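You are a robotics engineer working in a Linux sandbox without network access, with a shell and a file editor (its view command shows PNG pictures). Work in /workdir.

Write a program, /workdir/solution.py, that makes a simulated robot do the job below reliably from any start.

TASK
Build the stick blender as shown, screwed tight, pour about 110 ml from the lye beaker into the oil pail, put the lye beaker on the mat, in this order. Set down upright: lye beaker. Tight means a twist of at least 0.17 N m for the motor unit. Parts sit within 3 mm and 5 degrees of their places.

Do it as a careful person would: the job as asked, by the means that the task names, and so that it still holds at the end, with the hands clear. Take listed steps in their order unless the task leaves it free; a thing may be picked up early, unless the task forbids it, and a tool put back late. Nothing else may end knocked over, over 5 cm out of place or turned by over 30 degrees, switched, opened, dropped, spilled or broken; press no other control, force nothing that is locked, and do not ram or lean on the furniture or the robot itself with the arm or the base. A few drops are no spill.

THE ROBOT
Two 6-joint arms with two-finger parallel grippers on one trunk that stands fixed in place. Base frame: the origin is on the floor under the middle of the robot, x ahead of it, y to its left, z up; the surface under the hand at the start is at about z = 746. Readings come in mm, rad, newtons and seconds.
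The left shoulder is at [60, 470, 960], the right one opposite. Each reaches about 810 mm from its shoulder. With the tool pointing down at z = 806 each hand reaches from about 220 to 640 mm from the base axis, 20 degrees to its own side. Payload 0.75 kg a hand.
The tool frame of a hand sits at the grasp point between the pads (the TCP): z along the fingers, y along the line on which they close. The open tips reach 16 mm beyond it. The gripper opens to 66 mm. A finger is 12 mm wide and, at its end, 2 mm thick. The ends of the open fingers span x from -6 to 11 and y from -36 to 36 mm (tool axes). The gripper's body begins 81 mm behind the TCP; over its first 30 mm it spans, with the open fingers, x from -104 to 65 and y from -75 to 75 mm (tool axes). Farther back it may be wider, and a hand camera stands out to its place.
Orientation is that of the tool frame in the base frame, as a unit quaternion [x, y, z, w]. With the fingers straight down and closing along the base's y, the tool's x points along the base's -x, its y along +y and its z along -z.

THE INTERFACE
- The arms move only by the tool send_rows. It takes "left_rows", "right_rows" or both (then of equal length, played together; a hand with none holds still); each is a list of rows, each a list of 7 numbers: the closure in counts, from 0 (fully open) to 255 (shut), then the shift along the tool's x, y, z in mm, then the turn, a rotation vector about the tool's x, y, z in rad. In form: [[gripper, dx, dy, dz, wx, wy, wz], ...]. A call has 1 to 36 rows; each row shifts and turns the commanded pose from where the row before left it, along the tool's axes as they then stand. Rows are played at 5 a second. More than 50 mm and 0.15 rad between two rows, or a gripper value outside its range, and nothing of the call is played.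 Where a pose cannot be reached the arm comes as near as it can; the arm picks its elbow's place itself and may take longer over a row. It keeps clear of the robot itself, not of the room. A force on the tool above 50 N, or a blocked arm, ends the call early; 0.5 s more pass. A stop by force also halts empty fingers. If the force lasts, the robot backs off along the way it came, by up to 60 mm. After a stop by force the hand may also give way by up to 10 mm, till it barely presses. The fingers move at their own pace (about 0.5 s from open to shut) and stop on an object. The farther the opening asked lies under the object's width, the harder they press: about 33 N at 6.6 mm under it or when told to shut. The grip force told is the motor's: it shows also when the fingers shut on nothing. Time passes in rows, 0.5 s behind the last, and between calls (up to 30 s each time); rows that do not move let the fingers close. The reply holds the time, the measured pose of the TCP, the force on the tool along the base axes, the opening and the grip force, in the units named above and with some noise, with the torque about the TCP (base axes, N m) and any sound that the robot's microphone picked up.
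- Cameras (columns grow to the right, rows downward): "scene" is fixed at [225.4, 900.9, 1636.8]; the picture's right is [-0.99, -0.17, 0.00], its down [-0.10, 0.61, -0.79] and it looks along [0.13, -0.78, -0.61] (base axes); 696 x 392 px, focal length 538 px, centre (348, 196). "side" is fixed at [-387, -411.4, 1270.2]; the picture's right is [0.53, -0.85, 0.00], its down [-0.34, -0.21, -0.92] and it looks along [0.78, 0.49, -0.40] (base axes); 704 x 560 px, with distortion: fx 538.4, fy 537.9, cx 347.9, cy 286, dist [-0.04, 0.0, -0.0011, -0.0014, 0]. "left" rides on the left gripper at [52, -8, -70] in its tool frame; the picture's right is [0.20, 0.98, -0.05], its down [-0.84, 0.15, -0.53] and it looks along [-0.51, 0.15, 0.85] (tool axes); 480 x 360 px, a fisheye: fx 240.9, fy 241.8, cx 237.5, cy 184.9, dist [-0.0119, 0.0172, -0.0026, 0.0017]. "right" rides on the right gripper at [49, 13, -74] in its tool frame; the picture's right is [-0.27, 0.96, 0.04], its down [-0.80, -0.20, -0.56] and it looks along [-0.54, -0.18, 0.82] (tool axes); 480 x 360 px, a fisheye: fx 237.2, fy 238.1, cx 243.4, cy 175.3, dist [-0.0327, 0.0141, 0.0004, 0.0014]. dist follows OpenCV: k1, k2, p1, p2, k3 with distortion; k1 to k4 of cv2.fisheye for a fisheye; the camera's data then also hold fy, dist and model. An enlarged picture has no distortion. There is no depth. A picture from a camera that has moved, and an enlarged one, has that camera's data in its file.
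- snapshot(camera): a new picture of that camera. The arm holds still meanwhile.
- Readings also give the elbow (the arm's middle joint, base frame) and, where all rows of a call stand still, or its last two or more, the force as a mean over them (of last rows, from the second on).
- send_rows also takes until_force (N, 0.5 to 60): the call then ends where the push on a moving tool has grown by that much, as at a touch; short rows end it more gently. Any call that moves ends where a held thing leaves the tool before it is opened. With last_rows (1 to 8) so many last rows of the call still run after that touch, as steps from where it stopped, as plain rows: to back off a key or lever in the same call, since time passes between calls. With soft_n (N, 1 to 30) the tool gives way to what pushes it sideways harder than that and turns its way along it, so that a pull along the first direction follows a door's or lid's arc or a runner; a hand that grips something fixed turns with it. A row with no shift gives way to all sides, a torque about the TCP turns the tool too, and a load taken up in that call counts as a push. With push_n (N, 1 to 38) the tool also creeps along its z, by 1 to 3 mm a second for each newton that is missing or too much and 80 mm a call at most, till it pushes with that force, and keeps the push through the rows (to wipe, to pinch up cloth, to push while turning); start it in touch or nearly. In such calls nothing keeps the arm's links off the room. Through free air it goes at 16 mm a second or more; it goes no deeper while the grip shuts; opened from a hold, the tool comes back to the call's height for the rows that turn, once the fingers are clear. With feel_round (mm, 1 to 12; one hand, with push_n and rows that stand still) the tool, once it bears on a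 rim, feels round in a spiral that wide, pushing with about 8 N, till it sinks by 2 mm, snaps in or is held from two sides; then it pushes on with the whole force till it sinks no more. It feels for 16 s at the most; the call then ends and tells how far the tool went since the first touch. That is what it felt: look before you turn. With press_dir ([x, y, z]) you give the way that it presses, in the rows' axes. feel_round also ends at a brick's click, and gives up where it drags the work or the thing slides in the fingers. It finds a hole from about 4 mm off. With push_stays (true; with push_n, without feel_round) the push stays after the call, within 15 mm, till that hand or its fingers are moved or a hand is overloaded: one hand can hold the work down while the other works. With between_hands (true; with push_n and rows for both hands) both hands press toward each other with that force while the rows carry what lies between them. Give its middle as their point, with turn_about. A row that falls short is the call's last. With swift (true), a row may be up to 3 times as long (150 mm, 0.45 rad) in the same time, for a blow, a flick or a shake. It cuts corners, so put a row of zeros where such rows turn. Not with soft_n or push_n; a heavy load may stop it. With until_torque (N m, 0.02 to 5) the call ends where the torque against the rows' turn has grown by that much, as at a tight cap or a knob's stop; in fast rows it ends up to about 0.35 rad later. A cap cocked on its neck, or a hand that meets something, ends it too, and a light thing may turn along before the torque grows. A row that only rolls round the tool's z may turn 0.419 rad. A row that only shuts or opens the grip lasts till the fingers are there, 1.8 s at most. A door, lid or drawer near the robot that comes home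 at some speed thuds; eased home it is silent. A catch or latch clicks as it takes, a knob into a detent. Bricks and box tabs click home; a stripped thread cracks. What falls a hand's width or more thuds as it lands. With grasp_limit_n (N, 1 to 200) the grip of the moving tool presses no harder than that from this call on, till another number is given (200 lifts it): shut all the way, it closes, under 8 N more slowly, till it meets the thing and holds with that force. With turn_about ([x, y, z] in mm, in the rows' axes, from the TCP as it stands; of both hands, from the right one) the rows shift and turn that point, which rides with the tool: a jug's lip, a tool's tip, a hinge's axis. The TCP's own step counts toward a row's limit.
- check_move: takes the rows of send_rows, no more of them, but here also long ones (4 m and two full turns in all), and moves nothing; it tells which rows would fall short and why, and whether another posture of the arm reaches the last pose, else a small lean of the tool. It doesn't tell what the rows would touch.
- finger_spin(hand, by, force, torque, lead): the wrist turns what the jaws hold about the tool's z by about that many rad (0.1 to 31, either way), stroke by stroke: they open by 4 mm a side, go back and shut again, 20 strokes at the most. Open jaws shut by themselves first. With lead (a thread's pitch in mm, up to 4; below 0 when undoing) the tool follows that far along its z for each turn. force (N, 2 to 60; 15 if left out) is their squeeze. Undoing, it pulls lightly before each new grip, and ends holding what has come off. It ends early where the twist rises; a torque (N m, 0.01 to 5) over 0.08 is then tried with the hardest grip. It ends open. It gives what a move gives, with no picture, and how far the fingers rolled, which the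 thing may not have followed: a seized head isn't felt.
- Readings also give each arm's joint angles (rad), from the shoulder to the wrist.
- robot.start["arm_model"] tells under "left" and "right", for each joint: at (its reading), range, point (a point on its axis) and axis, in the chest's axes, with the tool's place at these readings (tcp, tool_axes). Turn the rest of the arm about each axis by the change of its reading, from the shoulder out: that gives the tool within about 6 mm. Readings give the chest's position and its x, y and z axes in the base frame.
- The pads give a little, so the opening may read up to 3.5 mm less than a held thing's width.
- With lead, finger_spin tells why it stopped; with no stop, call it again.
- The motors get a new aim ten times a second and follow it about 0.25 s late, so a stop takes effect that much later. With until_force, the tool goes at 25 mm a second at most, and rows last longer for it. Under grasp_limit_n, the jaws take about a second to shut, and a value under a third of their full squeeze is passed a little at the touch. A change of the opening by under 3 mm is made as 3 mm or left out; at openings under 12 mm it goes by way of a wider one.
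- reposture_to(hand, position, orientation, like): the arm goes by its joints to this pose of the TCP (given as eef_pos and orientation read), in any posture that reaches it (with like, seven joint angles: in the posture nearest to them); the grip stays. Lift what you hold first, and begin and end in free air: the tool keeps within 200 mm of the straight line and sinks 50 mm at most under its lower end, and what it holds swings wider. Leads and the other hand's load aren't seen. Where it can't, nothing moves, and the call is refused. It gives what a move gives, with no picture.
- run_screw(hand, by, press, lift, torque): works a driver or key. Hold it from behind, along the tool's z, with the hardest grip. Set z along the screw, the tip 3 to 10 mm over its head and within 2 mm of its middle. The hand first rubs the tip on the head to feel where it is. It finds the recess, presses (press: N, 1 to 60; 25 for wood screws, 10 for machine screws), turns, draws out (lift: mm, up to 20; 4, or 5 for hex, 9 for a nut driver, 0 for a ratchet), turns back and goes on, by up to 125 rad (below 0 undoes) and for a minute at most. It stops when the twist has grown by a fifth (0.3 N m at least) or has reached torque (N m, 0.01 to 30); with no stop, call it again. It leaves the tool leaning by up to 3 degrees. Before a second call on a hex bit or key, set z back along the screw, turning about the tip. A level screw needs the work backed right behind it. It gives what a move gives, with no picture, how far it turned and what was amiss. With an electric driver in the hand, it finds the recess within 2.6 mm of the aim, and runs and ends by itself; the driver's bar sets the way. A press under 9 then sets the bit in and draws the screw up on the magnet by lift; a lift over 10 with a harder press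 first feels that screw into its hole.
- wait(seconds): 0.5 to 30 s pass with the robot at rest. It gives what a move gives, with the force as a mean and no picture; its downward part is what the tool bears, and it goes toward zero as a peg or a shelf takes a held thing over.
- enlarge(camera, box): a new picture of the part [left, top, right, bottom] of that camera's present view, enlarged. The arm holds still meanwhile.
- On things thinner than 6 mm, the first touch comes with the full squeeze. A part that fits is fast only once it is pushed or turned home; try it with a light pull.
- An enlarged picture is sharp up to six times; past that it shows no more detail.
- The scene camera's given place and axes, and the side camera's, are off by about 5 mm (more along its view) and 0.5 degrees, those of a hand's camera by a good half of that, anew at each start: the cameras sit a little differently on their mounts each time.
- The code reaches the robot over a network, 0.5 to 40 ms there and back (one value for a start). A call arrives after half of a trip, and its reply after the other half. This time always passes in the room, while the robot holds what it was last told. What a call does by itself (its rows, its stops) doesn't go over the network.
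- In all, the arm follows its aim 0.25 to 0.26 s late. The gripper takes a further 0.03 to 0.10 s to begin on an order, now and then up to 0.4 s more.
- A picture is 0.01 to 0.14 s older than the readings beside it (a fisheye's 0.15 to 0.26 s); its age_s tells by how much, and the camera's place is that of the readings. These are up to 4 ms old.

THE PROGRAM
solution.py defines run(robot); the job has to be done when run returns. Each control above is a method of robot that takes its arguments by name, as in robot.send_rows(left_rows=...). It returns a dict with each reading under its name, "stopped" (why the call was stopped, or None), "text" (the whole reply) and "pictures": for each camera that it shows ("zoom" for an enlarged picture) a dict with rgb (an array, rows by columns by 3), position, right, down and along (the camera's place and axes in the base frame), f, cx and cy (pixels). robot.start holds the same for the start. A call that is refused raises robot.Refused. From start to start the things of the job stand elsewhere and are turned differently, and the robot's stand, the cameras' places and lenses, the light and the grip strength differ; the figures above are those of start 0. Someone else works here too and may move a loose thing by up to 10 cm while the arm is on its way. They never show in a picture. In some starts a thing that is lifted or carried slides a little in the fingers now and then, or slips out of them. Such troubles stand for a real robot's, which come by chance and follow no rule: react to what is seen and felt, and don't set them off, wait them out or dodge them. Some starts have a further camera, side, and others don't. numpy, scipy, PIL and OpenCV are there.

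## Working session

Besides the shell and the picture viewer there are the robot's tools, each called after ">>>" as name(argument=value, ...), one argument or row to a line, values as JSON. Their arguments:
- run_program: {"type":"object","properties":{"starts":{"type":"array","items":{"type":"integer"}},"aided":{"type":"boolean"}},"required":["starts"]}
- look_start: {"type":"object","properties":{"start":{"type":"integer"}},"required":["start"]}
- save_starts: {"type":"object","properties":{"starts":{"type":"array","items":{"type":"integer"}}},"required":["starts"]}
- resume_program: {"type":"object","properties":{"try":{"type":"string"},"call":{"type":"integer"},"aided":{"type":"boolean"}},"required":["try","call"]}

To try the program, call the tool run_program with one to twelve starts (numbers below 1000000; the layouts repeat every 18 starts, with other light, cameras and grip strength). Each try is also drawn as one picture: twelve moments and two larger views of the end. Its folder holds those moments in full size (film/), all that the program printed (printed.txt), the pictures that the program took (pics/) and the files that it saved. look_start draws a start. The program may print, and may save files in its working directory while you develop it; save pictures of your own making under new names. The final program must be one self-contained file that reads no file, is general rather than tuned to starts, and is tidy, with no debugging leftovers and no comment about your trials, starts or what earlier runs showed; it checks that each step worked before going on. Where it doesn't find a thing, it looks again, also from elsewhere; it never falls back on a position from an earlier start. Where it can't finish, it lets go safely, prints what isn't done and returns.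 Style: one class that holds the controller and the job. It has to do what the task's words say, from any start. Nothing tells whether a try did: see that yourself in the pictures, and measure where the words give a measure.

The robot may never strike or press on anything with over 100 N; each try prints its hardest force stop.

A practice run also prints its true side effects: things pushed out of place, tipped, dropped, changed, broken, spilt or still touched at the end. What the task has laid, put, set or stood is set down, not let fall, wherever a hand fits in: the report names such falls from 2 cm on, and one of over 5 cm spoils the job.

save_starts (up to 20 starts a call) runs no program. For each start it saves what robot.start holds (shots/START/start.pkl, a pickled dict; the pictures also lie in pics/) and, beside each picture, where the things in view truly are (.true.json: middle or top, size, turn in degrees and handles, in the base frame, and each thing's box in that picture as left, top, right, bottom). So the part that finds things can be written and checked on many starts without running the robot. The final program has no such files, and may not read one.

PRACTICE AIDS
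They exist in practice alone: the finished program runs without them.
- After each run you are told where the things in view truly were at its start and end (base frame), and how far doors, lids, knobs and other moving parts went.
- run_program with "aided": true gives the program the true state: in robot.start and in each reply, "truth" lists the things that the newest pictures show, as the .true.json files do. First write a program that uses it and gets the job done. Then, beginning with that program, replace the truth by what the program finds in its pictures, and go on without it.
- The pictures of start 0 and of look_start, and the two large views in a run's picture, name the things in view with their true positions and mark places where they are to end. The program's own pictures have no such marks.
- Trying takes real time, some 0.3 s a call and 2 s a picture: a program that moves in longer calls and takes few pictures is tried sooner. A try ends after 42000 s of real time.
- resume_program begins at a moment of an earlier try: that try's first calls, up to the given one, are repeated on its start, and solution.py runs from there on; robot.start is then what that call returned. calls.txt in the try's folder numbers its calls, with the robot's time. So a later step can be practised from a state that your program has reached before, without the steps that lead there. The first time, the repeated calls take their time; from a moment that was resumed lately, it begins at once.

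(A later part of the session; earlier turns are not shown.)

View /workdir/dev/m.png

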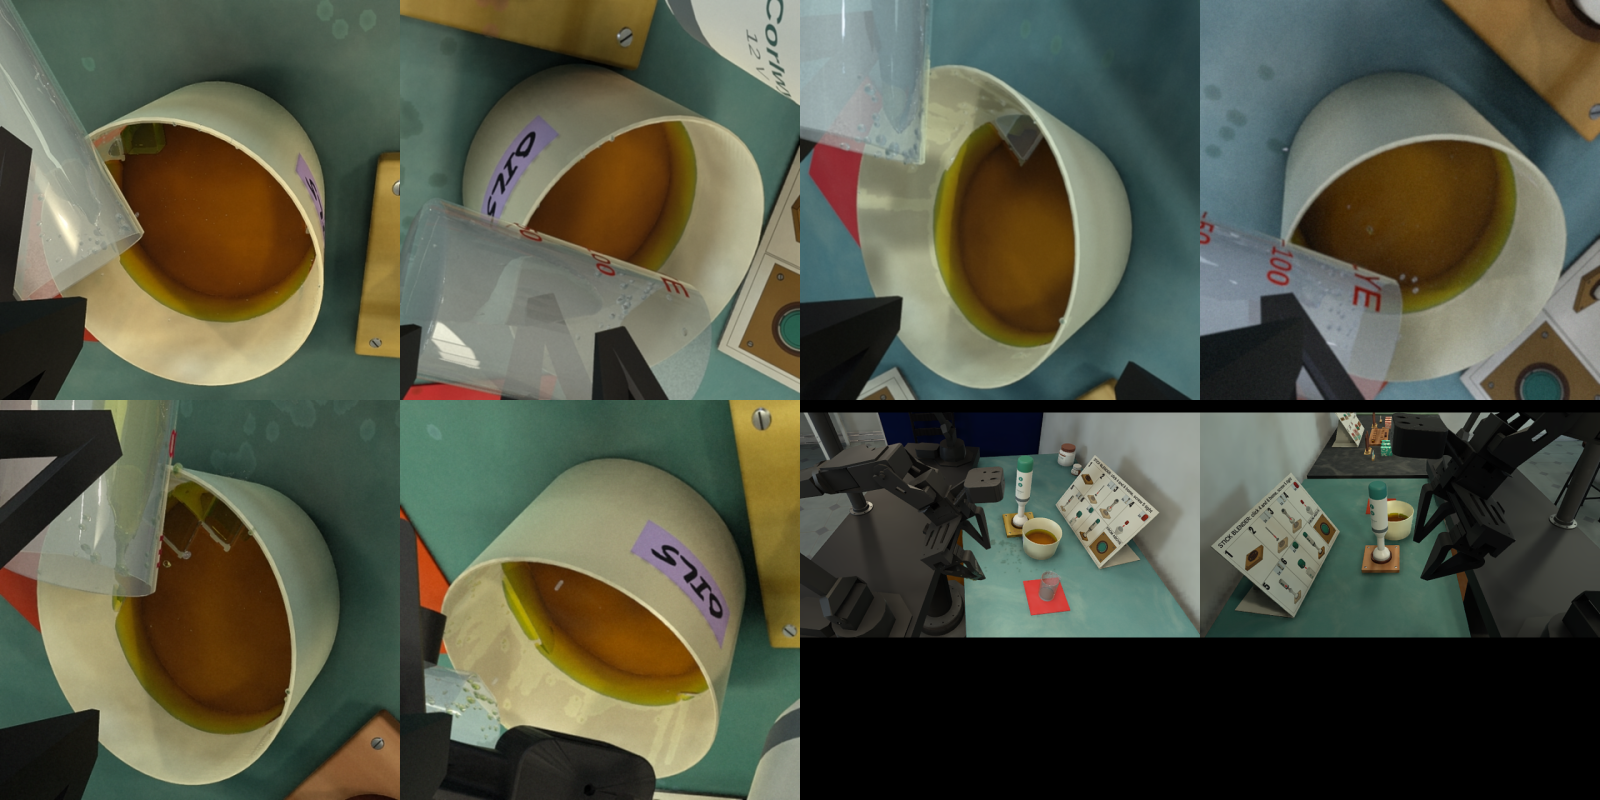

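```bash
cd /workdir/src && ls -la && wc -l *.py && cat build.sh && cat p1_geo.py
```

```text
total 276
drwxr-xr-x  2 agent agent  4096 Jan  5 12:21 .
drwxr-xr-x 10 agent agent  4096 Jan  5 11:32 ..
-rw-r--r--  1 agent agent   123 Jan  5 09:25 build.sh
-rw-r--r--  1 agent agent   611 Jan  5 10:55 cl.py
-rw-r--r--  1 agent agent  1834 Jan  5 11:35 e.py
-rw-r--r--  1 agent agent   345 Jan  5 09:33 ed.py
-rw-r--r--  1 agent agent  1544 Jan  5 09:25 fake.py
-rw-r--r--  1 agent agent  8111 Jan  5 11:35 hooks.py
-rw-r--r--  1 agent agent   250 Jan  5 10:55 lg.sh
-rw-r--r--  1 agent agent 95398 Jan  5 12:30 main.py
-rw-r--r--  1 agent agent  1421 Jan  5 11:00 o1.py
-rw-r--r--  1 agent agent   963 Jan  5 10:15 o2.py
-rw-r--r--  1 agent agent  1245 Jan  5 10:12 o3.py
-rw-r--r--  1 agent agent  1415 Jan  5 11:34 o4.py
-rw-r--r--  1 agent agent  3988 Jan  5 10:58 ol.py
-rw-r--r--  1 agent agent  8185 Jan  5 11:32 p1_geo.py
-rw-r--r--  1 agent agent 12575 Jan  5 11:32 p2_vis.py
-rw-r--r--  1 agent agent 19435 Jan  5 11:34 p3_ctl.py
-rw-r--r--  1 agent agent 24463 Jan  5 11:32 p4_see.py
-rw-r--r--  1 agent agent 30740 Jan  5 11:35 p5_job.py
-rw-r--r--  1 agent agent    43 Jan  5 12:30 resume.txt
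-rw-r--r--  1 agent agent   584 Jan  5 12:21 sm.sh
-rw-r--r--  1 agent agent   681 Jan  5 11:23 t.py
-rw-r--r--  1 agent agent   402 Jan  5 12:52 t2.py
-rw-r--r--  1 agent agent  1108 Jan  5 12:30 x1.py
     6 cl.py
    21 e.py
     4 ed.py
    27 fake.py
   114 hooks.py
  1778 main.py
    21 o1.py
    19 o2.py
    29 o3.py
    18 o4.py
    57 ol.py
   192 p1_geo.py
   240 p2_vis.py
   365 p3_ctl.py
   403 p4_see.py
   578 p5_job.py
     8 t.py
     8 t2.py
    15 x1.py
  3903 total
cd /workdir/src; cat p1_geo.py p2_vis.py p3_ctl.py p4_see.py p5_job.py > main.py; cat main.py hooks.py $1 > ../solution.py
"""Builds the stick blender in its jig, pours lye into the oil pail and sets the beaker on the mat.

The arms and cameras are first calibrated against the things on the table. Each thing is then found,
followed and checked by fitting its outline to the edges in several pictures.

Lengths are in mm, angles in rad, forces in N. Poses are 4 x 4 matrices, and most helpers take whole
stacks of them. The world frame is the robot's base frame, raised to the table top.
"""
import itertools
from functools import partial
from types import SimpleNamespace as Record

import cv2
import numpy as np
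from numpy.linalg import inv, norm
from scipy.sparse.csgraph import dijkstra
from scipy.spatial.transform import Rotation

# ---------------------------------------------------------------------------------------- geometry

X, Y, Z = 0, 1, 2
UP = np.array([0.0, 0.0, 1.0])
IDENTITY = np.eye(4)


def unit(vectors):
    return vectors / (norm(vectors, axis=-1, keepdims=True) + 1e-12)


def turn(axis, angle):
    i, j = (axis + 1) % 3, (axis + 2) % 3
    pose = np.zeros(np.shape(angle) + (4, 4)) + IDENTITY
    pose[..., i, i] = pose[..., j, j] = np.cos(angle)
    pose[..., j, i] = np.sin(angle)
    pose[..., i, j] = -np.sin(angle)
    return pose


def shift(offset):
    pose = np.zeros(np.shape(offset)[:-1] + (4, 4)) + IDENTITY
    pose[..., :3, 3] = offset
    return pose


def step_pose(step):
    """The pose of a step, which is a shift followed by a rotation vector."""
    pose = shift(step[..., :3])
    pose[..., :3, :3] = Rotation.from_rotvec(step[..., 3:]).as_matrix()
    return pose


def step_between(start, end):
    """The step from one pose to another, in the axes of the first."""
    change = inv(start) @ end
    return np.concatenate([change[..., :3, 3], Rotation.from_matrix(change[..., :3, :3]).as_rotvec()], -1)


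def poses_between(start, end, shares):
    return start @ step_pose(np.outer(shares, step_between(start, end)))


def apply(pose, points):
    """The points (n x 3) of a frame as seen from outside it."""
    return points @ np.swapaxes(pose[..., :3, :3], -1, -2) + pose[..., None, :3, 3]


def place(pose):
    return pose[..., :3, 3]


def heading(azimuth, pitch, roll=0.0):
    """A tool that points along the azimuth and down by the pitch; with no roll its camera is below it."""
    return turn(Z, azimuth) @ turn(Y, np.pi / 2 + pitch) @ turn(Z, roll)


def grid(*axes):
    """All combinations of the values, as one array for each axis."""
    return [values.ravel() for values in np.meshgrid(*axes, indexing="ij")]


def spoke(angle):
    return np.stack([np.cos(angle), np.sin(angle), 0 * angle], -1)


def balls_apart(centres, radii, others, other_radii):
    """The least distance between two sets of balls."""
    squares = (centres ** 2).sum(-1)[..., None] + (others ** 2).sum(-1)[..., None, :] - 2 * centres @ np.swapaxes(others, -1, -2)
    return (np.sqrt(abs(squares)) - radii[:, None] - other_radii).min((-1, -2))


def unknown(spread, expected=0.0):
    """Numbers to be estimated, with what is expected of them beforehand."""
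    spread = np.array(spread, float)
    return Record(value=expected + 0 * spread, expected=expected + 0 * spread, spread=spread)


# --------------------------------------------------------------------------------------- the robot

SHOULDERS = {"left": np.array([60.0, 470.0, 960.0]), "right": np.array([60.0, -470.0, 960.0])}
UPPER_ARM, FOREARM, HAND, ELBOW_KINK = 305.85, 300.0, 199.7, 0.19595
JOINT_AXES = [Z, Y, Y, Z, Y, Z]
JOINT_LOW = np.array([-1.75, -1.1, 0.55, -2.9, -1.72, -2.9])
JOINT_HIGH = np.array([1.75, 1.19, 2.8, 2.9, 1.95, 2.9])
LINK_WEIGHTS = [(1, 7.85, [0, 0, 199]), (2, 7.36, [0, 0, 180]), (5, 7.36, [-15, 0, -115])]
SOFTNESS = np.array([5, 3.7, 1.6, 12, 8, 10]) * 1e-3  # how far a joint trails its aim, per N m
FRICTION = np.array([3.5, 11.5, 7, 3, 4, 4.5]) * 1e-3  # how far it trails by friction
LOADED_FRICTION = np.array([0, 1.2, 0, 0, 0, 0]) * 1e-3  # the same, per N m
EASY_LIFT = 9.9  # N m: a shoulder cannot raise much more than this
OPENING = 66.0
PAD = np.array([3.0, 0.0, 9.5])  # the middle of the flat pads, in the tool frame
FINGERTIP = np.array([3.0, 0.0, 16.0])
PLATFORM = np.array([[-400, -700, 790], [181, 700, 836]])  # two corners, in the base frame


def body_balls():
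    """Balls that cover an arm: link, centre in that link's frame, radius, and the jaw that carries them."""
    balls = [(0, 0, 0, -95, 75, 0)]
    balls += [(1, -0.2 * z, 0, z, 42, 0) for z in range(0, 300, 48)]
    balls += [(2, 0, 0, z, 48 if z < 100 else 36, 0) for z in range(0, 301, 43)]
    balls += [(4, 0, 0, z, 33, 0) for z in (35, 70)]
    balls += [(5, x, y, -81, 20, 0) for x in (-12, 12) for y in (-62, -31, 0, 31, 62)]
    balls += [(5, -42, 0, -120, 28, 0), (5, -82, 0, -124, 33, 0), (5, 53, 0, -79, 22, 0)]
    finger = [(4.5, 3, 14.5, 5), (6, 4, 7, 5), (0, 4, 7, 5), (2, 6, -2, 9), (6, 10, -15, 9), (-4, 10, -15, 9),
              (7, 14, -31, 12), (-7, 14, -31, 12), (15, 16, -51, 15), (-11, 16, -51, 15)]
    balls += [(5, x, y * jaw, z, radius, jaw) for jaw in (-1, 1) for x, y, z, radius in finger]
    balls = np.array(balls, float)
    return Record(link=balls[:, 0].astype(int), centre=balls[:, 1:4], radius=balls[:, 4], jaw=balls[:, 5])


BODY = body_balls()


def link_frames(q):
    """The frames of the six links, seen from the shoulder; the last is the tool's."""
    frames = [turn(Z, q[..., 0])]
    frames.append(frames[-1] @ turn(Y, q[..., 1] + ELBOW_KINK))
    frames.append(frames[-1] @ shift(UP * UPPER_ARM) @ turn(Y, q[..., 2] - ELBOW_KINK))
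    frames.append(frames[-1] @ shift(UP * FOREARM) @ turn(Z, q[..., 3]))
    frames.append(frames[-1] @ turn(Y, q[..., 4]))
    frames.append(frames[-1] @ shift(UP * HAND) @ turn(Z, q[..., 5]))
    return np.stack(frames, -3)


def tool_frame(q):
    return link_frames(q)[..., 5, :, :]


def joints_for(tool, bend):
    """The joints that give a tool frame, with the wrist bent to the side of bend; NaN out of reach."""
    x, y, z = np.moveaxis(place(tool) - HAND * tool[..., :3, Z], -1, 0)
    cosine = (x * x + y * y + z * z - UPPER_ARM ** 2 - FOREARM ** 2) / (2 * UPPER_ARM * FOREARM)
    elbow = np.arccos(np.where(abs(cosine) < 1, cosine, np.nan))
    waist = np.arctan2(y, x)
    lean = np.arctan2(np.hypot(x, y), z) - np.arctan2(FOREARM * np.sin(elbow), UPPER_ARM + FOREARM * cosine)
    wrist = turn(Y, -lean - elbow) @ turn(Z, -waist) @ tool
    return np.stack([waist, lean - ELBOW_KINK, elbow + ELBOW_KINK,
                     np.arctan2(bend * wrist[..., Y, Z], bend * wrist[..., X, Z]),
                     bend * np.arccos(np.clip(wrist[..., Z, Z], -1, 1)),
                     np.arctan2(bend * wrist[..., Z, Y], -bend * wrist[..., Z, X])], -1)


def joint_axes(frames):
    return np.stack([frames[..., joint, :3, axis] for joint, axis in enumerate(JOINT_AXES)], -2)


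def torques(frames, force, link=5, point=(0, 0, 0)):
    """What a force on a point of a link puts on the joints, in N m."""
    levers = apply(frames[..., link, :, :], np.array([point])) - place(frames)
    moments = levers @ np.cross(np.eye(3), force)
    return (joint_axes(frames) * moments).sum(-1) * (np.arange(6) <= link) / 1000


def weight_torques(q, load):
    frames = link_frames(q)
    return sum(torques(frames, -UP * weight, link, point) for link, weight, point in LINK_WEIGHTS + [(5, load, PAD)])


def read_joints(reply, hand):
    """The joints of a reply, refined by its finer reading of the TCP."""
    mirror = -np.sign(SHOULDERS[hand][Y])
    q = np.delete(reply[hand + "_joint angles"], 2) * [mirror, 1, 1, mirror, 1, mirror]
    frames = link_frames(q)
    rates = np.cross(joint_axes(frames), place(frames[5]) - place(frames))
    miss = reply[hand + "_eef_pos"] - SHOULDERS[hand] - place(frames[5])
    return q + np.linalg.solve(rates @ rates.T + 250 ** 2 * np.eye(6), rates @ miss)


def strain(q):
    """How awkward a posture is: small in mid-range, infinite past a limit or with the wrist straight."""
    spare = np.concatenate([q - JOINT_LOW, JOINT_HIGH - q, abs(q[..., 4:5]) - 0.3], -1)
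    return np.where((spare > 0).all(-1), (np.maximum(1 - spare / 0.35, 0) ** 2).sum(-1), np.inf)
```

```bash
cd /workdir/src && cat p2_vis.py
```

```text
# -------------------------------------------------------------------------------------- the things

RING, WALL = 1, 2  # a corner of a profile shows as a circle; the wall above it shows as a contour


def shape(profile=(), slab=None):
    """A body of revolution (rows of radius, height, marks) and/or a slab (half width, half depth, height)."""
    profile = np.array(profile, float).reshape(-1, 3)
    corners = np.vstack([profile[:, :2]] + ([] if slab is None else [[np.hypot(*slab[:2]), slab[2]]]))
    return Record(profile=profile, slab=None if slab is None else np.array(slab, float),
                  radius=corners[:, 0].max(), height=corners[:, 1].max())


SHAPES = {
    "pail": shape([(0, 0, 0), (64, 0, WALL), (74, 95.3, RING), (72, 95.3, 0), (62, 3, 0), (0, 3, 0)]),
    "jig": shape([(38, 16, RING | WALL), (38, 26, RING), (33, 26, RING), (31, 16, 0), (21, 16, WALL), (21, 28, 0),
                  (17.5, 28, 0), (16.5, 24, 0), (0, 24, 0)], slab=(64.8, 64.8, 14.6)),
    "mat": shape(slab=(65, 65, 3)),
    "leaflet": shape(slab=(143, 198, 0.5)),
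    "shaft": shape([(28, 0, 0), (30, 0, RING | WALL), (30, 18, RING | WALL), (26, 28, WALL), (12.5, 40, RING | WALL),
                    (12.5, 95, RING | WALL), (26, 124, 0), (26, 128, RING), (18, 128, RING | WALL), (18, 138.5, 0),
                    (16.5, 140, RING), (4.5, 140, RING), (4.5, 120, 0)]),
    "motor": shape([(0, 14, 0), (19, 14, 0), (19.5, 0, 0), (27, 0, RING | WALL), (27, 13.5, RING | WALL),
                    (27, 125, RING), (19.4, 125, RING), (18, 115, 0), (0, 115, 0)]),
    "battery": shape([(0, 0, 0), (17, 0, 0), (17, 10, 0), (27, 10, RING | WALL), (27, 43, 0), (22, 48, RING),
                      (0, 48, 0)]),
    "rod": shape([(0, 0, 0), (16, 0, 0), (16, 3, RING), (6, 3, 0), (4, 9, WALL), (4, 143.5, RING), (2.3, 146, 0),
                  (0, 146, 0)]),
    "coupling": shape([(0, 0, 0), (9.6, 0, RING | WALL), (9.6, 17.5, 0), (7.6, 20, RING), (0, 20, 0)]),
    "beaker": shape([(25.3, 0, RING | WALL), (28, 95.6, RING)]),
}

BEAKER_FLOOR = 1.3
MENISCUS = {"beaker": 0.7, "pail": 2.3}  # how far the still liquid climbs the wall
LEAFLET_STANCE = shift(UP * 127) @ turn(Y, -1.025)

# How freely a fit may shift and turn a thing along its own axes.
STANDING = (20, 20, 0, 0, 0, 0)
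SQUARE = (20, 20, 0, 0, 0, 0.3)
LYING = (0, 20, 20, 0.3, 0, 0)
LEANING = (20, 20, 20, 0.1, 0.1, 0.1)
HELD = (10, 1.5, 10, 0.015, 0.1, 0)
SEATED = (0.8, 0.8, 2, 0.008, 0.008, 0)
FIXED = (0.3, 0.3, 0.3, 0, 0, 0)


def lying_stance(form, scale):
    """The pose of a body of revolution that lies on its side, with its middle over the origin."""
    radii, upper = form.profile[:, 0], form.profile[:, 1] > form.height / 2
    foot, top = radii[~upper].max(), radii[upper].max()
    tipped = turn(Y, np.pi / 2 + (foot - top) / form.height)
    return shift(UP * scale * (foot + top) / 2) @ tipped @ shift(-UP * scale * form.height / 2)


def bore(vessel, level):
    """A vessel's inner radius at a level."""
    return 61.7 + 0.108 * level if vessel == "pail" else 24.3 + 0.0284 * level


def volume(vessel, low, high):
    """The ml between two levels in an upright vessel."""
    return np.pi * bore(vessel, (low + high) / 2) ** 2 * (high - low) / 1000


def beaker_keeps(tilt):
    """The ml that stay in the beaker when it is tilted that far."""
    levels, lip = np.arange(BEAKER_FLOOR + 0.5, 95), SHAPES["beaker"].height
    radii = bore("beaker", levels)
    chord = np.clip((radii[-1] - (lip - levels) / np.tan(tilt)[..., None]) / radii, -1, 1)
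    return (radii ** 2 * (np.arccos(chord) - chord * np.sqrt(1 - chord ** 2))).sum(-1) / 1000


def outline(form, eye, spacing):
    """Points on the edges that a shape turns to the eye, and the edges' directions, in the shape's frame."""
    points, directions = [], []

    def add_line(start, end):
        count = max(2, int(norm(end - start) / spacing))
        points.append(start + np.outer((np.arange(count) + 0.5) / count, end - start))
        directions.append(np.tile(unit(end - start), (count, 1)))

    bearing = np.arctan2(eye[Y], eye[X])
    for (radius, z, marks), (next_radius, next_z, _) in zip(form.profile, np.roll(form.profile, -1, 0)):
        if int(marks) & RING:
            angles = bearing + np.linspace(0, 2 * np.pi, max(4, int(2 * np.pi * radius / spacing)), endpoint=False)
            points.append(radius * spoke(angles) + z * UP)
            directions.append(spoke(angles + np.pi / 2))
        if int(marks) & WALL:
            grazing = (radius + (next_radius - radius) / (next_z - z) * (eye[Z] - z)) / (norm(eye[:2]) + 1e-9)
            for side in (-1, 1) if abs(grazing) < 1 else ():
                out = spoke(bearing + side * np.arccos(grazing))
                add_line(radius * out + z * UP, next_radius * out + next_z * UP)
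    if form.slab is not None:
        corners = form.slab * [[1, 1, 1], [-1, 1, 1], [-1, -1, 1], [1, -1, 1]]
        for start, end in zip(corners, np.roll(corners, 1, 0)):
            add_line(start, end)
    points, directions = np.vstack(points), np.vstack(directions)
    shown = ~hides(form, points, eye)
    return points[shown], directions[shown]


def hides(form, points, eye, swell=-0.05):
    """Which of the points a shape hides from the eye; all is given in the shape's frame."""
    rays = unit(eye - points)
    (x, y, z), (dx, dy, dz) = points.T[..., None], rays.T[..., None]
    (radius, low), (next_radius, high) = form.profile[:-1, :2].T, form.profile[1:, :2].T
    high = np.where(high == low, high + 0.05, high)
    slope = (next_radius - radius) / (high - low)
    width = radius + swell + slope * (z - low)
    a, b, c = dx * dx + dy * dy - (slope * dz) ** 2, x * dx + y * dy - width * slope * dz, x * x + y * y - width ** 2
    hidden = np.zeros(len(points), bool)
    with np.errstate(all="ignore"):
        for side in (-1, 1):
            way = (side * np.sqrt(b * b - a * c) - b) / a
            hidden |= ((way > 1.5) & ((z + way * dz - low) * (z + way * dz - high) < 0)).any(1)
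        if form.slab is not None:
            faces = np.array([form.slab * [-1, -1, 0] - points, form.slab - points]) / rays
            hidden |= faces.max(0).min(1) > np.maximum(faces.min(0).max(1), 1.5)
    return hidden


def distance_to(form, points):
    """How far points (in the shape's frame) are from the cylinders and the box that enclose a shape."""
    def beyond(*excess):
        return np.sqrt(sum(np.maximum(part, 0) ** 2 for part in excess)) + np.minimum(np.maximum.reduce(excess), 0)

    x, y, z = np.moveaxis(points, -1, 0)
    across = np.hypot(x, y)
    distances = [beyond(across - max(radius, next_radius), np.maximum(low - z, z - high))
                 for (radius, low, _), (next_radius, high, _) in zip(form.profile, form.profile[1:]) if high > low]
    if form.slab is not None:
        distances.append(beyond(abs(x) - form.slab[X], abs(y) - form.slab[Y], np.maximum(-z, z - form.slab[Z])))
    return np.minimum.reduce(distances)


def behind_balls(points, eye, centres, radii):
    """Which of the points the balls hide from the eye."""
    rays, centres = points - eye, centres - eye
    along = unit(rays) @ centres.T
    inside = (centres ** 2).sum(1) - along ** 2 < radii ** 2
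    return (inside & (along > 1.5 * radii) & (along < norm(rays, axis=-1)[..., None])).any(-1)


# ------------------------------------------------------------------------------------ the pictures

COLOUR_STEP = 0.02  # of the Lab values that a picture keeps
FIELD_LEVELS = 6


def picture_pose(picture):
    pose = shift(picture["position"])
    pose[:3, :3] = Rotation.from_matrix(np.column_stack([picture[axis] for axis in ("right", "down", "along")])).as_matrix()
    return pose


def develop(picture):
    """The colours of an enlarged picture and, from fine to coarse, its fields of edge directions.

    A field holds the doubled angle of the edges' normals as a vector, 127 long at a clear edge.
    """
    colours = cv2.cvtColor(picture["rgb"].astype(np.float32) / 255, cv2.COLOR_RGB2Lab)
    colours = cv2.GaussianBlur(colours, (0, 0), 0.9) * np.float32([1, 1.3, 1.3])
    dx, dy = cv2.Sobel(colours, -1, 1, 0) / 8, cv2.Sobel(colours, -1, 0, 1) / 8
    energy = (dx * dx + dy * dy).sum(2)
    grain = max(0.3, float(np.sqrt(np.median(energy[colours[..., 0] >= np.percentile(colours[..., 0], 30)]))))
    ridge = np.maximum(np.sqrt(energy) - cv2.GaussianBlur(np.sqrt(energy), (0, 0), 3) - grain / 2, 0) ** 2
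    sharpness = ridge / (ridge + (grain + 0.15) ** 2) / (energy + 1e-6)
    field = np.dstack([(dx * dx - dy * dy).sum(2), 2 * (dx * dy).sum(2)]) * sharpness[..., None]
    fields = []
    for level in range(FIELD_LEVELS):
        strong = field * max(2, 1.2 * 2 ** level)
        fields.append((127 * strong / np.sqrt(1 + (strong ** 2).sum(2, keepdims=True))).astype(np.int8))
        field = cv2.pyrDown(field)
    return Record(colours=(colours / COLOUR_STEP).astype(np.int16), fields=fields, grain=grain, focal=picture["f"],
                  centre=np.array([picture["cx"], picture["cy"]]) - 0.5, size=np.array(energy.shape[::-1]))


def project(look, points):
    """The pixels of points that are given in the camera's frame."""
    zoom = look.focal / np.maximum(points[..., Z], 1e-3)
    return np.moveaxis([points[..., X] * zoom + look.centre[0], points[..., Y] * zoom + look.centre[1]], 0, -1)


def in_frame(look, pixels):
    column, row = pixels[..., 0], pixels[..., 1]
    return (column > 3) & (row > 3) & (column < look.size[0] - 4) & (row < look.size[1] - 4)


def edge_normals(look, points, directions):
    along = unit(project(look, points + 0.1 * directions) - project(look, points))
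    return along[:, ::-1] * [-1, 1]


def colours_at(look, pixels):
    spots = pixels.reshape(len(pixels), -1, 2).astype(np.float32)
    colours = cv2.remap(look.colours, spots, None, cv2.INTER_LINEAR, borderMode=cv2.BORDER_REPLICATE)
    return colours.reshape(pixels.shape[:-1] + (3,)) * COLOUR_STEP


def edge_support(look, pixels, normals, blur):
    """From -1 to 1: whether an edge with that normal runs within about blur pixels of each place."""
    level = int(np.clip(np.round(np.log2(blur) + 0.6), 0, FIELD_LEVELS - 1))
    field = look.fields[level]
    column, row = (np.moveaxis(pixels, -1, 0) / 2 ** level + 0.5).astype(int)
    found = field.reshape(-1, 2).take(row * field.shape[1] + column, axis=0, mode="clip")
    nx, ny = normals.T
    return (found[..., 0] * (nx * nx - ny * ny) + found[..., 1] * (2 * nx * ny)) / 127


def nearest_edges(look, pixels, normals, reach):
    """How many pixels along each normal the likeliest edge lies, and how clear it is (0 to 1)."""
    steps = np.arange(-int(2.5 * reach) - 3, int(2.5 * reach) + 4)
    spots = (pixels[:, None, None] + steps[:, None, None] * normals[:, None, None]
             + np.array([-2.0, 0.0, 2.0])[:, None] * (normals[:, ::-1] * [1, -1])[:, None, None])
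    strips = colours_at(look, spots)
    across = norm((strips[:, 2:] - strips[:, :-2]).mean(2), axis=2) / 2
    lengthwise = norm(strips[:, 2:-2, 2] - strips[:, 2:-2, 0], axis=2) / 4
    before, middle, after = across[:, :-2], across[:, 1:-1], across[:, 2:]
    peaks = (middle >= before) & (middle > after) & (middle > 2 * lengthwise)
    clearness = peaks * np.clip(middle / (3 * look.grain) - 0.5, 0, 1)
    best = (np.sqrt(middle) * clearness * np.exp(-0.5 * (steps[2:-2] / reach) ** 2)).argmax(1)
    before, middle, after, clearness = (values[np.arange(len(best)), best] for values in (before, middle, after, clearness))
    return steps[2:-2][best] + np.clip((before - after) / np.minimum(2 * (before + after) - 4 * middle, -1e-6), -0.5, 0.5), clearness


def edge_equations(sight, seen, reach):
    """For each edge point of a sight: how its pixel moves across the edge as the thing shifts and turns in the
    camera's frame, how far it should move, its weight, and how well it lies on an edge (0 to 1)."""
    look = sight.look
    points = apply(seen, sight.points)
    normals = edge_normals(look, points, sight.directions @ seen[:3, :3].T)
    pixels_per_mm = look.focal / points[:, Z]
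    reach = np.clip(reach * np.median(pixels_per_mm), 1.2, 25)
    offsets, clearness = nearest_edges(look, project(look, points), normals, reach)
    gradient = np.column_stack([normals, -(normals * points[:, :2]).sum(1) / points[:, Z]]) * pixels_per_mm[:, None]
    agreement = clearness / (1 + (offsets / (0.7 * reach)) ** 2) ** 2
    variance = 1 + (0.6 * pixels_per_mm) ** 2
    return np.column_stack([gradient, np.cross(points, gradient)]), offsets, agreement / variance, agreement
```

```bash
cd /workdir/src && cat p3_ctl.py
```

```text
# ----------------------------------------------------------------------------------------- the job

TABLE_HEIGHT = 746.0  # roughly, in the base frame
WORK_AREA = np.array([[200.0, -520.0], [700.0, 620.0]])  # two corners
LEAFLET_AREA = np.array([[560.0, -200.0], [800.0, 480.0]])
SURVEY_SPOTS = np.array([[430, -260, 30], [330, 60, 30], [540, 60, 30], [330, 380, 30], [540, 380, 30]], float)
SURVEY_FLOOR = 255.0  # the arms stay above this till they know what stands on the table
GAZE = 0.25  # a hand's camera sees past the fingers at this angle to them
CRUISE_HEIGHT = 185.0  # above every loose thing
TRAVEL_ROOM = 25.0
JOINT_LEVERS = np.array([450, 450, 380, 150, 200, 80])  # about how far the hand moves, per rad
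SLACK = np.array([0.3] * 3 + [7e-4] * 3)  # how far a calibrated camera may still be off in one picture
CELL = 8  # pixels
PARTS = ("rod", "shaft", "coupling", "motor", "battery")  # in the leaflet's order
KIT = ("jig", *PARTS)
APPROACH, LIFT, HOVER = 65.0, 45.0, 16.0
MARGINS = (6.0, 1.0, -3.0)  # between the arms and the things: as a rule, and where there is no other way
TIGHT = 0.17  # N m
TWIST_NOISE = 0.035  # N m, of one reading
THREAD = 50  # the most that it takes to screw the motor on, in steps of SPINS
PRESSES = (3, 3, 9, 15, 20, 25, 29, 33, 37, 41, 45, 49, 53)  # tried one after the other till a part clicks
SCREW_PRESS, FORCE_LIMIT = 26.0, 40.0
HELPING_GAP = 50.0
DOSE = 110.0  # ml
CARRY_HEIGHT = 116.0  # of the beaker's foot: above the pail
LIP_INSET, RIM_GAP = 33.0, 19.0  # how far the beaker's lip is inside the pail's rim, and its wall from that rim
TILTS = np.radians(np.arange(1, 91))
NO_FORCE = np.zeros(3)
STROKE, SHORT_STROKE = 9, 3  # in screwing, in steps of SPINS
SPINS = np.radians(np.arange(0, 360, 10))

# How each thing is handled; heights are those of a kit of scale 1.
#   grip, width: where on its axis the pads take it, and how thick it is there
#   pitches: the angles between the fingers and its cross-section that serve, the best first
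#   onto, entry, seat: what it goes onto, and the heights of its foot where it meets that and where it sits
#   rests: how far above its seat it stops before it is clicked or screwed home
HANDLING = {
    "rod": Record(grip=115, width=8, weight=0.5, pitches=(0.9, 0.7, 1.1, 0.5, 0.3, 0.1),
                  onto="jig", entry=28, seat=24, rests=0),
    "shaft": Record(grip=68, width=25, weight=0.8, pitches=(0.6, 0.75, 0.45, 0.3, 0.15),
                    onto="rod", entry=170, seat=16, rests=0),
    "coupling": Record(grip=13.5, width=19, weight=0.1, pitches=(1.1, 0.9, 1.3, 1.5, 0.75, 0.65),
                       onto="rod", entry=170, seat=161, rests=7.5),
    "motor": Record(grip=69, width=54, weight=3.5, pitches=(0.35, 0.2, 0.5, 0.65, 0.05, 0.8, -0.1),
                    onto="shaft", entry=181, seat=144, rests=4),
    "battery": Record(grip=31, width=54, weight=1.2, pitches=(0.6, 0.45, 0.8, 1.0, 1.2, 1.4),
                      onto="motor", entry=269, seat=260, rests=8),
    "beaker": Record(grip=57, width=54, weight=1.6, pitches=(0.45, 0.3, 0.6, 0.8, 1.0)),
}
PARKED = np.array([0.0, -0.45, 1.75, 0.0, 1.3, 0.0])


def cheapest(options):
    return min(options, key=lambda option: option.cost, default=Record(cost=np.inf))


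def stroke_lengths(costs, q):
    """For each spin, through how many of the next clockwise ones the hand can go on with ease."""
    eased = costs < 1.5
    linked = eased & np.roll(eased, 1) & (abs(q - np.roll(q, 1, 0)).max(1) < 0.5)
    return np.cumprod([np.roll(linked, steps) for steps in range(STROKE)], axis=0).sum(0)


class BlenderJob:
    """The controller of both arms and all cameras, and the job that they do."""

    def __init__(self, robot):
        self.robot = robot
        self.random = np.random.default_rng(0)
        self.table = unknown([10], TABLE_HEIGHT)
        self.kit_scale = unknown([0.06], 1.0)
        self.floor = SURVEY_FLOOR
        self.margin = MARGINS[0]
        self.things = {}
        self.fill = self.oil_level = None
        self.heard = ""
        self.at_rest = False
        self.arms = {}
        for hand in SHOULDERS:
            q = read_joints(robot.start, hand)
            self.arms[hand] = Record(
                name=hand, q=q, aim=q, aim_known=False, way=np.ones(6), bias=np.zeros((2, 6)),
                closure=0.0, gap=robot.start[hand + "_finger_gap"], force=0.0, twist=0.0,
                load=0.0, held=None, sweep=[],
                offsets=unknown(np.radians([1.2, 0.5, 0.7, 3, 2, 2])), base=unknown([6, 6, 3]),
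                sag=unknown([0, 5e-4, 1e-3, 2e-3, 2e-3, 0], np.array([0, 0, 1.7e-3, 3e-3, 1e-3, 0])))
        self.cameras = {}
        for name, picture in robot.start["pictures"].items():
            arm = self.arms.get(name)
            self.cameras[name] = Record(
                name=name, arm=arm, mount=self.mount_of(arm, picture), fisheye=picture.get("model") == "fisheye",
                focal=picture["f"], centre=np.array([picture["cx"], picture["cy"]]),
                size=np.array(picture["rgb"].shape[1::-1]),
                error=unknown([3] * 3 + [0.005] * 3 if arm else [7] * 3 + [0.009] * 3))

    # ------------------------------------------------------------------------- where everything is

    def frames(self, arm, q):
        """Where an arm's links truly are when its joints read q."""
        true = q + arm.offsets.value + arm.sag.value * weight_torques(q, arm.load)
        return shift(SHOULDERS[arm.name] + arm.base.value - UP * self.table.value) @ link_frames(true)

    def tool(self, arm, q=None):
        return self.frames(arm, arm.q if q is None else q)[..., 5, :, :]

    def joints(self, arm, tool, bend):
        """What the joints read when the tool truly has this pose."""
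        true = joints_for(shift(UP * self.table.value - SHOULDERS[arm.name] - arm.base.value) @ tool, bend)
        return true - arm.offsets.value - arm.sag.value * weight_torques(true, arm.load)

    def other(self, arm):
        return next(other for other in self.arms.values() if other is not arm)

    def posture(self):
        return {hand: Record(q=arm.q, gap=arm.gap) for hand, arm in self.arms.items()}

    @staticmethod
    def mount_of(arm, picture):
        """A camera's given pose, on its hand or in the base frame."""
        carrier = shift(SHOULDERS[arm.name]) @ tool_frame(arm.q) if arm else IDENTITY
        return inv(carrier) @ picture_pose(picture)

    def camera_pose(self, camera, mount, posture):
        carrier = self.tool(camera.arm, posture[camera.name].q) if camera.arm else shift(-UP * self.table.value)
        return carrier @ mount @ step_pose(camera.error.value)

    def look_pose(self, look):
        return self.camera_pose(look.camera, look.mount, look.posture) @ inv(step_pose(look.slack))

    def pose(self, thing):
        """A thing's frame: the origin at the middle of its foot, z along its axis."""
        carrier = self.tool(thing.holder) if thing.holder else IDENTITY
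        return carrier @ thing.pose @ step_pose(thing.nudge.value)

    def shape_frame(self, thing, pose=None):
        return (self.pose(thing) if pose is None else pose) @ np.diag([thing.scale.value[0]] * 3 + [1])

    def point_of(self, thing, height):
        """A point on a thing's axis; the height is that of its unscaled shape."""
        return apply(self.shape_frame(thing), UP[None] * height)[0]

    def middle(self, thing):
        return self.point_of(thing, thing.form.height / 2)

    def balls(self, arm, q, gap):
        frames = self.frames(arm, q)[..., BODY.link, :3, :]
        centres = BODY.centre + np.outer(BODY.jaw, [0, gap / 2, 0])
        return np.einsum("...nij,nj->...ni", frames[..., :3], centres) + frames[..., 3]

    def bulk(self, arm, q, gap=None, cargo=None):
        """The balls of an arm and its cargo (a thing and its pose in the tool frame) at a list of postures."""
        centres, radii = self.balls(arm, q, arm.gap if gap is None else gap), BODY.radius
        if cargo or arm.held:
            thing, hold = cargo or (arm.held, arm.held.pose)
            ends = min(thing.form.radius, thing.form.height / 2)
            axis = np.outer(np.linspace(ends, thing.form.height - ends, 5), UP)
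            centres = np.concatenate([centres, apply(self.shape_frame(thing, self.tool(arm, q) @ hold), axis)], 1)
            radii = np.append(radii, [1.1 * thing.form.radius * thing.scale.value] * 5)
        return centres, radii

    def room(self, arm, q, gap=None, touching=(), cargo=None):
        """How much room an arm has beyond the safety margins, at each of a list of postures.

        The fingers and the cargo may meet the things named in touching.
        """
        centres, radii = self.bulk(arm, q, gap, cargo)
        tips = np.append(BODY.jaw != 0, np.ones(len(radii) - len(BODY.jaw), bool))
        trunk = np.count_nonzero(BODY.link <= 1)
        hand = slice(np.count_nonzero(BODY.link < 5), None)
        limits = [balls_apart(centres[:, hand], radii[hand], centres[:, :trunk], radii[:trunk]) - 10,
                  5 * ((centres[..., Z] - radii)[:, trunk:len(BODY.jaw)].min(1) - self.floor - 2.5)]
        centres, radii, tips = centres[:, trunk:], radii[trunk:], tips[trunk:]
        low, high = PLATFORM - UP * self.table.value
        limits.append((norm(centres - np.clip(centres, low, high), axis=-1) - radii).min(1) - 8)
        other = self.other(arm)
        others, other_radii = self.bulk(other, np.array(other.sweep or [other.q]))
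        limits += [balls_apart(centres, radii, balls, other_radii) - 12 for balls in others]
        for thing in self.things.values():
            if thing is not (cargo[0] if cargo else arm.held):
                points = apply(inv(self.shape_frame(thing)), centres)
                distances = distance_to(thing.form, points) * thing.scale.value - radii
                limits.append(distances[:, ~(tips & (thing.name in touching))].min(1) - self.margin)
        return np.minimum.reduce(limits)

    # ------------------------------------------------------------------------------ moving the arms

    def call(self, control, **arguments):
        reply = getattr(self.robot, control)(**arguments)
        for hand, arm in self.arms.items():
            if hand + "_eef_pos" in reply:
                arm.q, arm.gap = read_joints(reply, hand), reply[hand + "_finger_gap"]
                arm.force, arm.twist = norm(reply[hand + "_contact_force"]), reply[hand + "_ft_torque"][Z]
        self.heard += " ".join(line for line in reply["text"].splitlines() if "heard" in line)
        return reply

    def pause(self, seconds=0.5):
        self.call("wait", seconds=seconds)
        self.at_rest = True

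    def play(self, arm, aims, **options):
        """Sends the rows that take an arm's commanded joints straight from one aim to the next."""
        path = [arm.aim]
        for aim in aims:
            frames = tool_frame(np.linspace(path[-1], aim, 9))
            steps = 8 * step_between(frames[:-1], frames[1:])
            count = int(max(norm(steps[:, :3], axis=1).max() / 42, norm(steps[:, 3:], axis=1).max() / 0.125)) + 1
            path.extend(np.linspace(path[-1], aim, count + 1)[1:])
        frames = tool_frame(np.array(path))
        rows = [[float(arm.closure), *step] for step in step_between(frames[:-1], frames[1:]).tolist()]
        arm.aim, self.at_rest = path[-1], False
        for first in range(0, len(rows), 36):
            reply = self.call("send_rows", **{arm.name + "_rows": rows[first:first + 36]}, **options)
            if reply["stopped"] or "short by" in reply["text"]:
                arm.aim_known = False
            if reply["stopped"]:
                arm.aim = arm.q
                raise RuntimeError(f"the {arm.name} arm was stopped: {reply['stopped']}")

    @staticmethod
    def lead(arm, q, way):
        """How far the aim has to be ahead of joints that are to come to rest at q, moving that way."""
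        weight = weight_torques(q, arm.load)
        return way * (FRICTION + LOADED_FRICTION * abs(weight)) - SOFTNESS * weight + np.where(way > 0, *arm.bias)

    @staticmethod
    def learn(arm, target):
        """Corrects the leads by how far the joints have come to rest from their target."""
        arm.bias[(arm.way < 0).astype(int), range(6)] += 0.45 * np.clip(target - arm.q, -0.015, 0.015)

    def follow(self, arm, path, force=None):
        """Moves along a path of joints: in free air, learning from the miss, or else bearing with a force."""
        q, aims = arm.q, []
        for target in path:
            bearing = 0 if force is None else SOFTNESS * torques(link_frames(target), force)
            moves = abs(target - q) > 6e-4
            way = np.where(moves, np.sign(target - q), arm.way)
            if not aims and (way != arm.way).any():  # joints that turn back first take up their play
                aims.append(np.where(way != arm.way, q + self.lead(arm, q, way) - 0.002 * way + bearing, arm.aim))
            aims.append(target + self.lead(arm, target, way) + bearing)
            q, arm.way = np.where(moves, target, q), way
        self.play(arm, aims + aims[-1:])
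        if arm.q[4] * arm.aim[4] < 0:
            arm.aim = joints_for(tool_frame(arm.aim), np.sign(arm.q[4]))
        elif force is None and arm.aim_known:
            self.learn(arm, path[-1])
        elif force is None:
            arm.aim, arm.aim_known = arm.q + self.lead(arm, arm.q, arm.way), True

    def path_through(self, arm, tools):
        path = self.joints(arm, tools, np.sign(arm.q[4]))
        if not ((path > JOINT_LOW - 0.1) & (path < JOINT_HIGH + 0.1)).all():
            raise RuntimeError(f"the {arm.name} arm cannot follow its path")
        return path

    def line(self, arm, goal, force=None, stride=15.0):
        """Moves the tool straight to a pose, slowing down toward it."""
        start = self.tool(arm)
        step = step_between(start, goal)
        length = max(norm(step[:3]), 200 * norm(step[3:]), 1e-6)
        left = [0.0]
        while left[0] + min(stride, 2 + left[0]) < length:
            left.insert(0, left[0] + min(stride, 2 + left[0]))
        self.follow(arm, self.path_through(arm, poses_between(start, goal, 1 - np.array(left) / length)), force)

    def settle(self, arm, goal, point=PAD, within=0.5):
        """Moves the tool to a pose and corrects it till a point of the tool frame is where it should be."""
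        for attempt in range(12):
            step = step_between(goal @ shift(point), self.tool(arm) @ shift(point))
            miss = goal[:3, :3] @ step[:3]
            if norm(miss[:2]) < within * (1 + attempt / 12) and abs(miss[Z]) < 1.5 and norm(step[3:]) < 0.015:
                return
            if attempt >= 4 and norm(miss) > 5:
                raise RuntimeError(f"something holds the {arm.name} arm back")
            self.line(arm, goal)

    def route(self, arm, goal):
        """Postures between which straight joint moves lead to the goal with room to spare."""
        ends = np.array([arm.q, goal])
        ends_room = self.room(arm, ends)

        def is_clear(postures):
            away = norm((postures[:, None] - ends) * JOINT_LEVERS, axis=-1)
            return self.room(arm, postures) > np.minimum(TRAVEL_ROOM, (ends_room - 4 + 0.12 * away).min(1))

        for count in (60, 300):
            nodes = arm.q + self.random.random((count, 1)) * (goal - arm.q) + self.random.random((count, 1)) * (
                self.random.normal([0, -0.4, -0.1, 0, 0, 0], [0.5, 0.4, 0.4, 0.7, 0.7, 0.5], (count, 6)))
            nodes = nodes[strain(nodes) < np.inf]
            nodes = np.vstack([ends, nodes[is_clear(nodes)]])
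            change = nodes[:, None] - nodes
            costs = norm(change * JOINT_LEVERS, axis=-1) + 80
            costs[(np.outer(nodes[:, 4], nodes[:, 4]) < 0) & (abs(change[..., 3]) > 1.5 * abs(change[..., 4]))] = np.inf
            checked = set()
            while True:
                total, towards = dijkstra(costs, indices=1, return_predecessors=True)
                if total[0] == np.inf:
                    break
                chain = [0]
                while chain[-1] != 1:
                    chain.append(towards[chain[-1]])
                for a, b in zip(chain, chain[1:]):
                    if (a, b) not in checked and not is_clear(np.linspace(nodes[a], nodes[b], int(costs[a, b] / 14))).all():
                        costs[a, b] = costs[b, a] = np.inf
                        break
                    checked.add((a, b))
                else:
                    return nodes[chain[1:]]
        raise RuntimeError(f"the {arm.name} arm finds no free way")

    def go(self, arm, goal):
        for _ in range(4):
            miss = step_between(tool_frame(arm.q), tool_frame(goal))
            if norm(miss[:3]) < 18 and norm(miss[3:]) < 0.07 and abs(arm.q - goal).max() < 0.2:
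                return
            arm.bias = np.clip(arm.bias, -0.01, 0.01)
            for posture in self.route(arm, goal):
                self.follow(arm, [posture + 0.04 * unit(arm.q - posture), posture])
                if arm.q[4] * posture[4] < 0:
                    break
        raise RuntimeError(f"the {arm.name} arm does not get where it is sent")

    def raised(self, arm, q):
        """A posture with the shoulder lifted till the hand is at cruising height, or as far as there is room."""
        postures = q - np.outer(np.arange(0, max(q[1] - JOINT_LOW[1], 0.01), 0.05), np.arange(6) == 1)
        centres, radii = self.bulk(arm, postures)
        low = (centres[..., Z] - radii)[:, np.count_nonzero(BODY.link <= 1):].min(1) < CRUISE_HEIGHT
        room = self.room(arm, postures)
        return postures[np.append(low[:-1] & (room[1:] > min(room[0], TRAVEL_ROOM) - 2), False).argmin()]

    def travel(self, arm, goal):
        """Goes to a posture by way of cruising height."""
        if abs(arm.q - goal).max() > 0.25:
            self.go(arm, self.raised(arm, arm.q))
            self.go(arm, self.raised(arm, goal))
        self.go(arm, goal)

    def park(self, arm):
        self.travel(arm, PARKED)

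    def park_both(self):
        for arm in self.arms.values():
            self.park(arm)

    def rate_paths(self, arm, tools, start=None, bends=(1, -1), load=0.0, **conditions):
        """For each of a list of tool paths its cost (infinite if it cannot be followed) and its joints.

        With a start posture, each path is led by a straight line from there.
        """
        if start is not None:
            lead_in = [poses_between(self.tool(arm, start), path[0], np.arange(8) / 8) for path in tools]
            tools, bends = np.concatenate([lead_in, tools], 1), np.sign(start[4:5])
        q = np.array([self.joints(arm, tools, bend) for bend in bends])
        costs = np.where(abs(np.diff(q, axis=2)).max((2, 3)) < 0.9, strain(q).mean(2), np.inf)
        able = costs < np.inf
        if able.any():
            room = self.room(arm, q[able].reshape(-1, 6), **conditions).reshape(able.sum(), -1).min(1)
            overload = np.maximum(weight_torques(q[able], load)[..., 1].max(1) - EASY_LIFT, 0)
            costs[able] += np.where(room > 0, 8 / (8 + abs(room)), np.inf) + 2.5 * overload ** 2
        return costs.min(0), q[costs.argmin(0), np.arange(len(tools))]

    def set_gap(self, arm, gap, **options):
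        arm.closure = float(np.clip(255 * (1 - gap / OPENING), 0, 255))
        self.play(arm, [arm.aim], **options)
```

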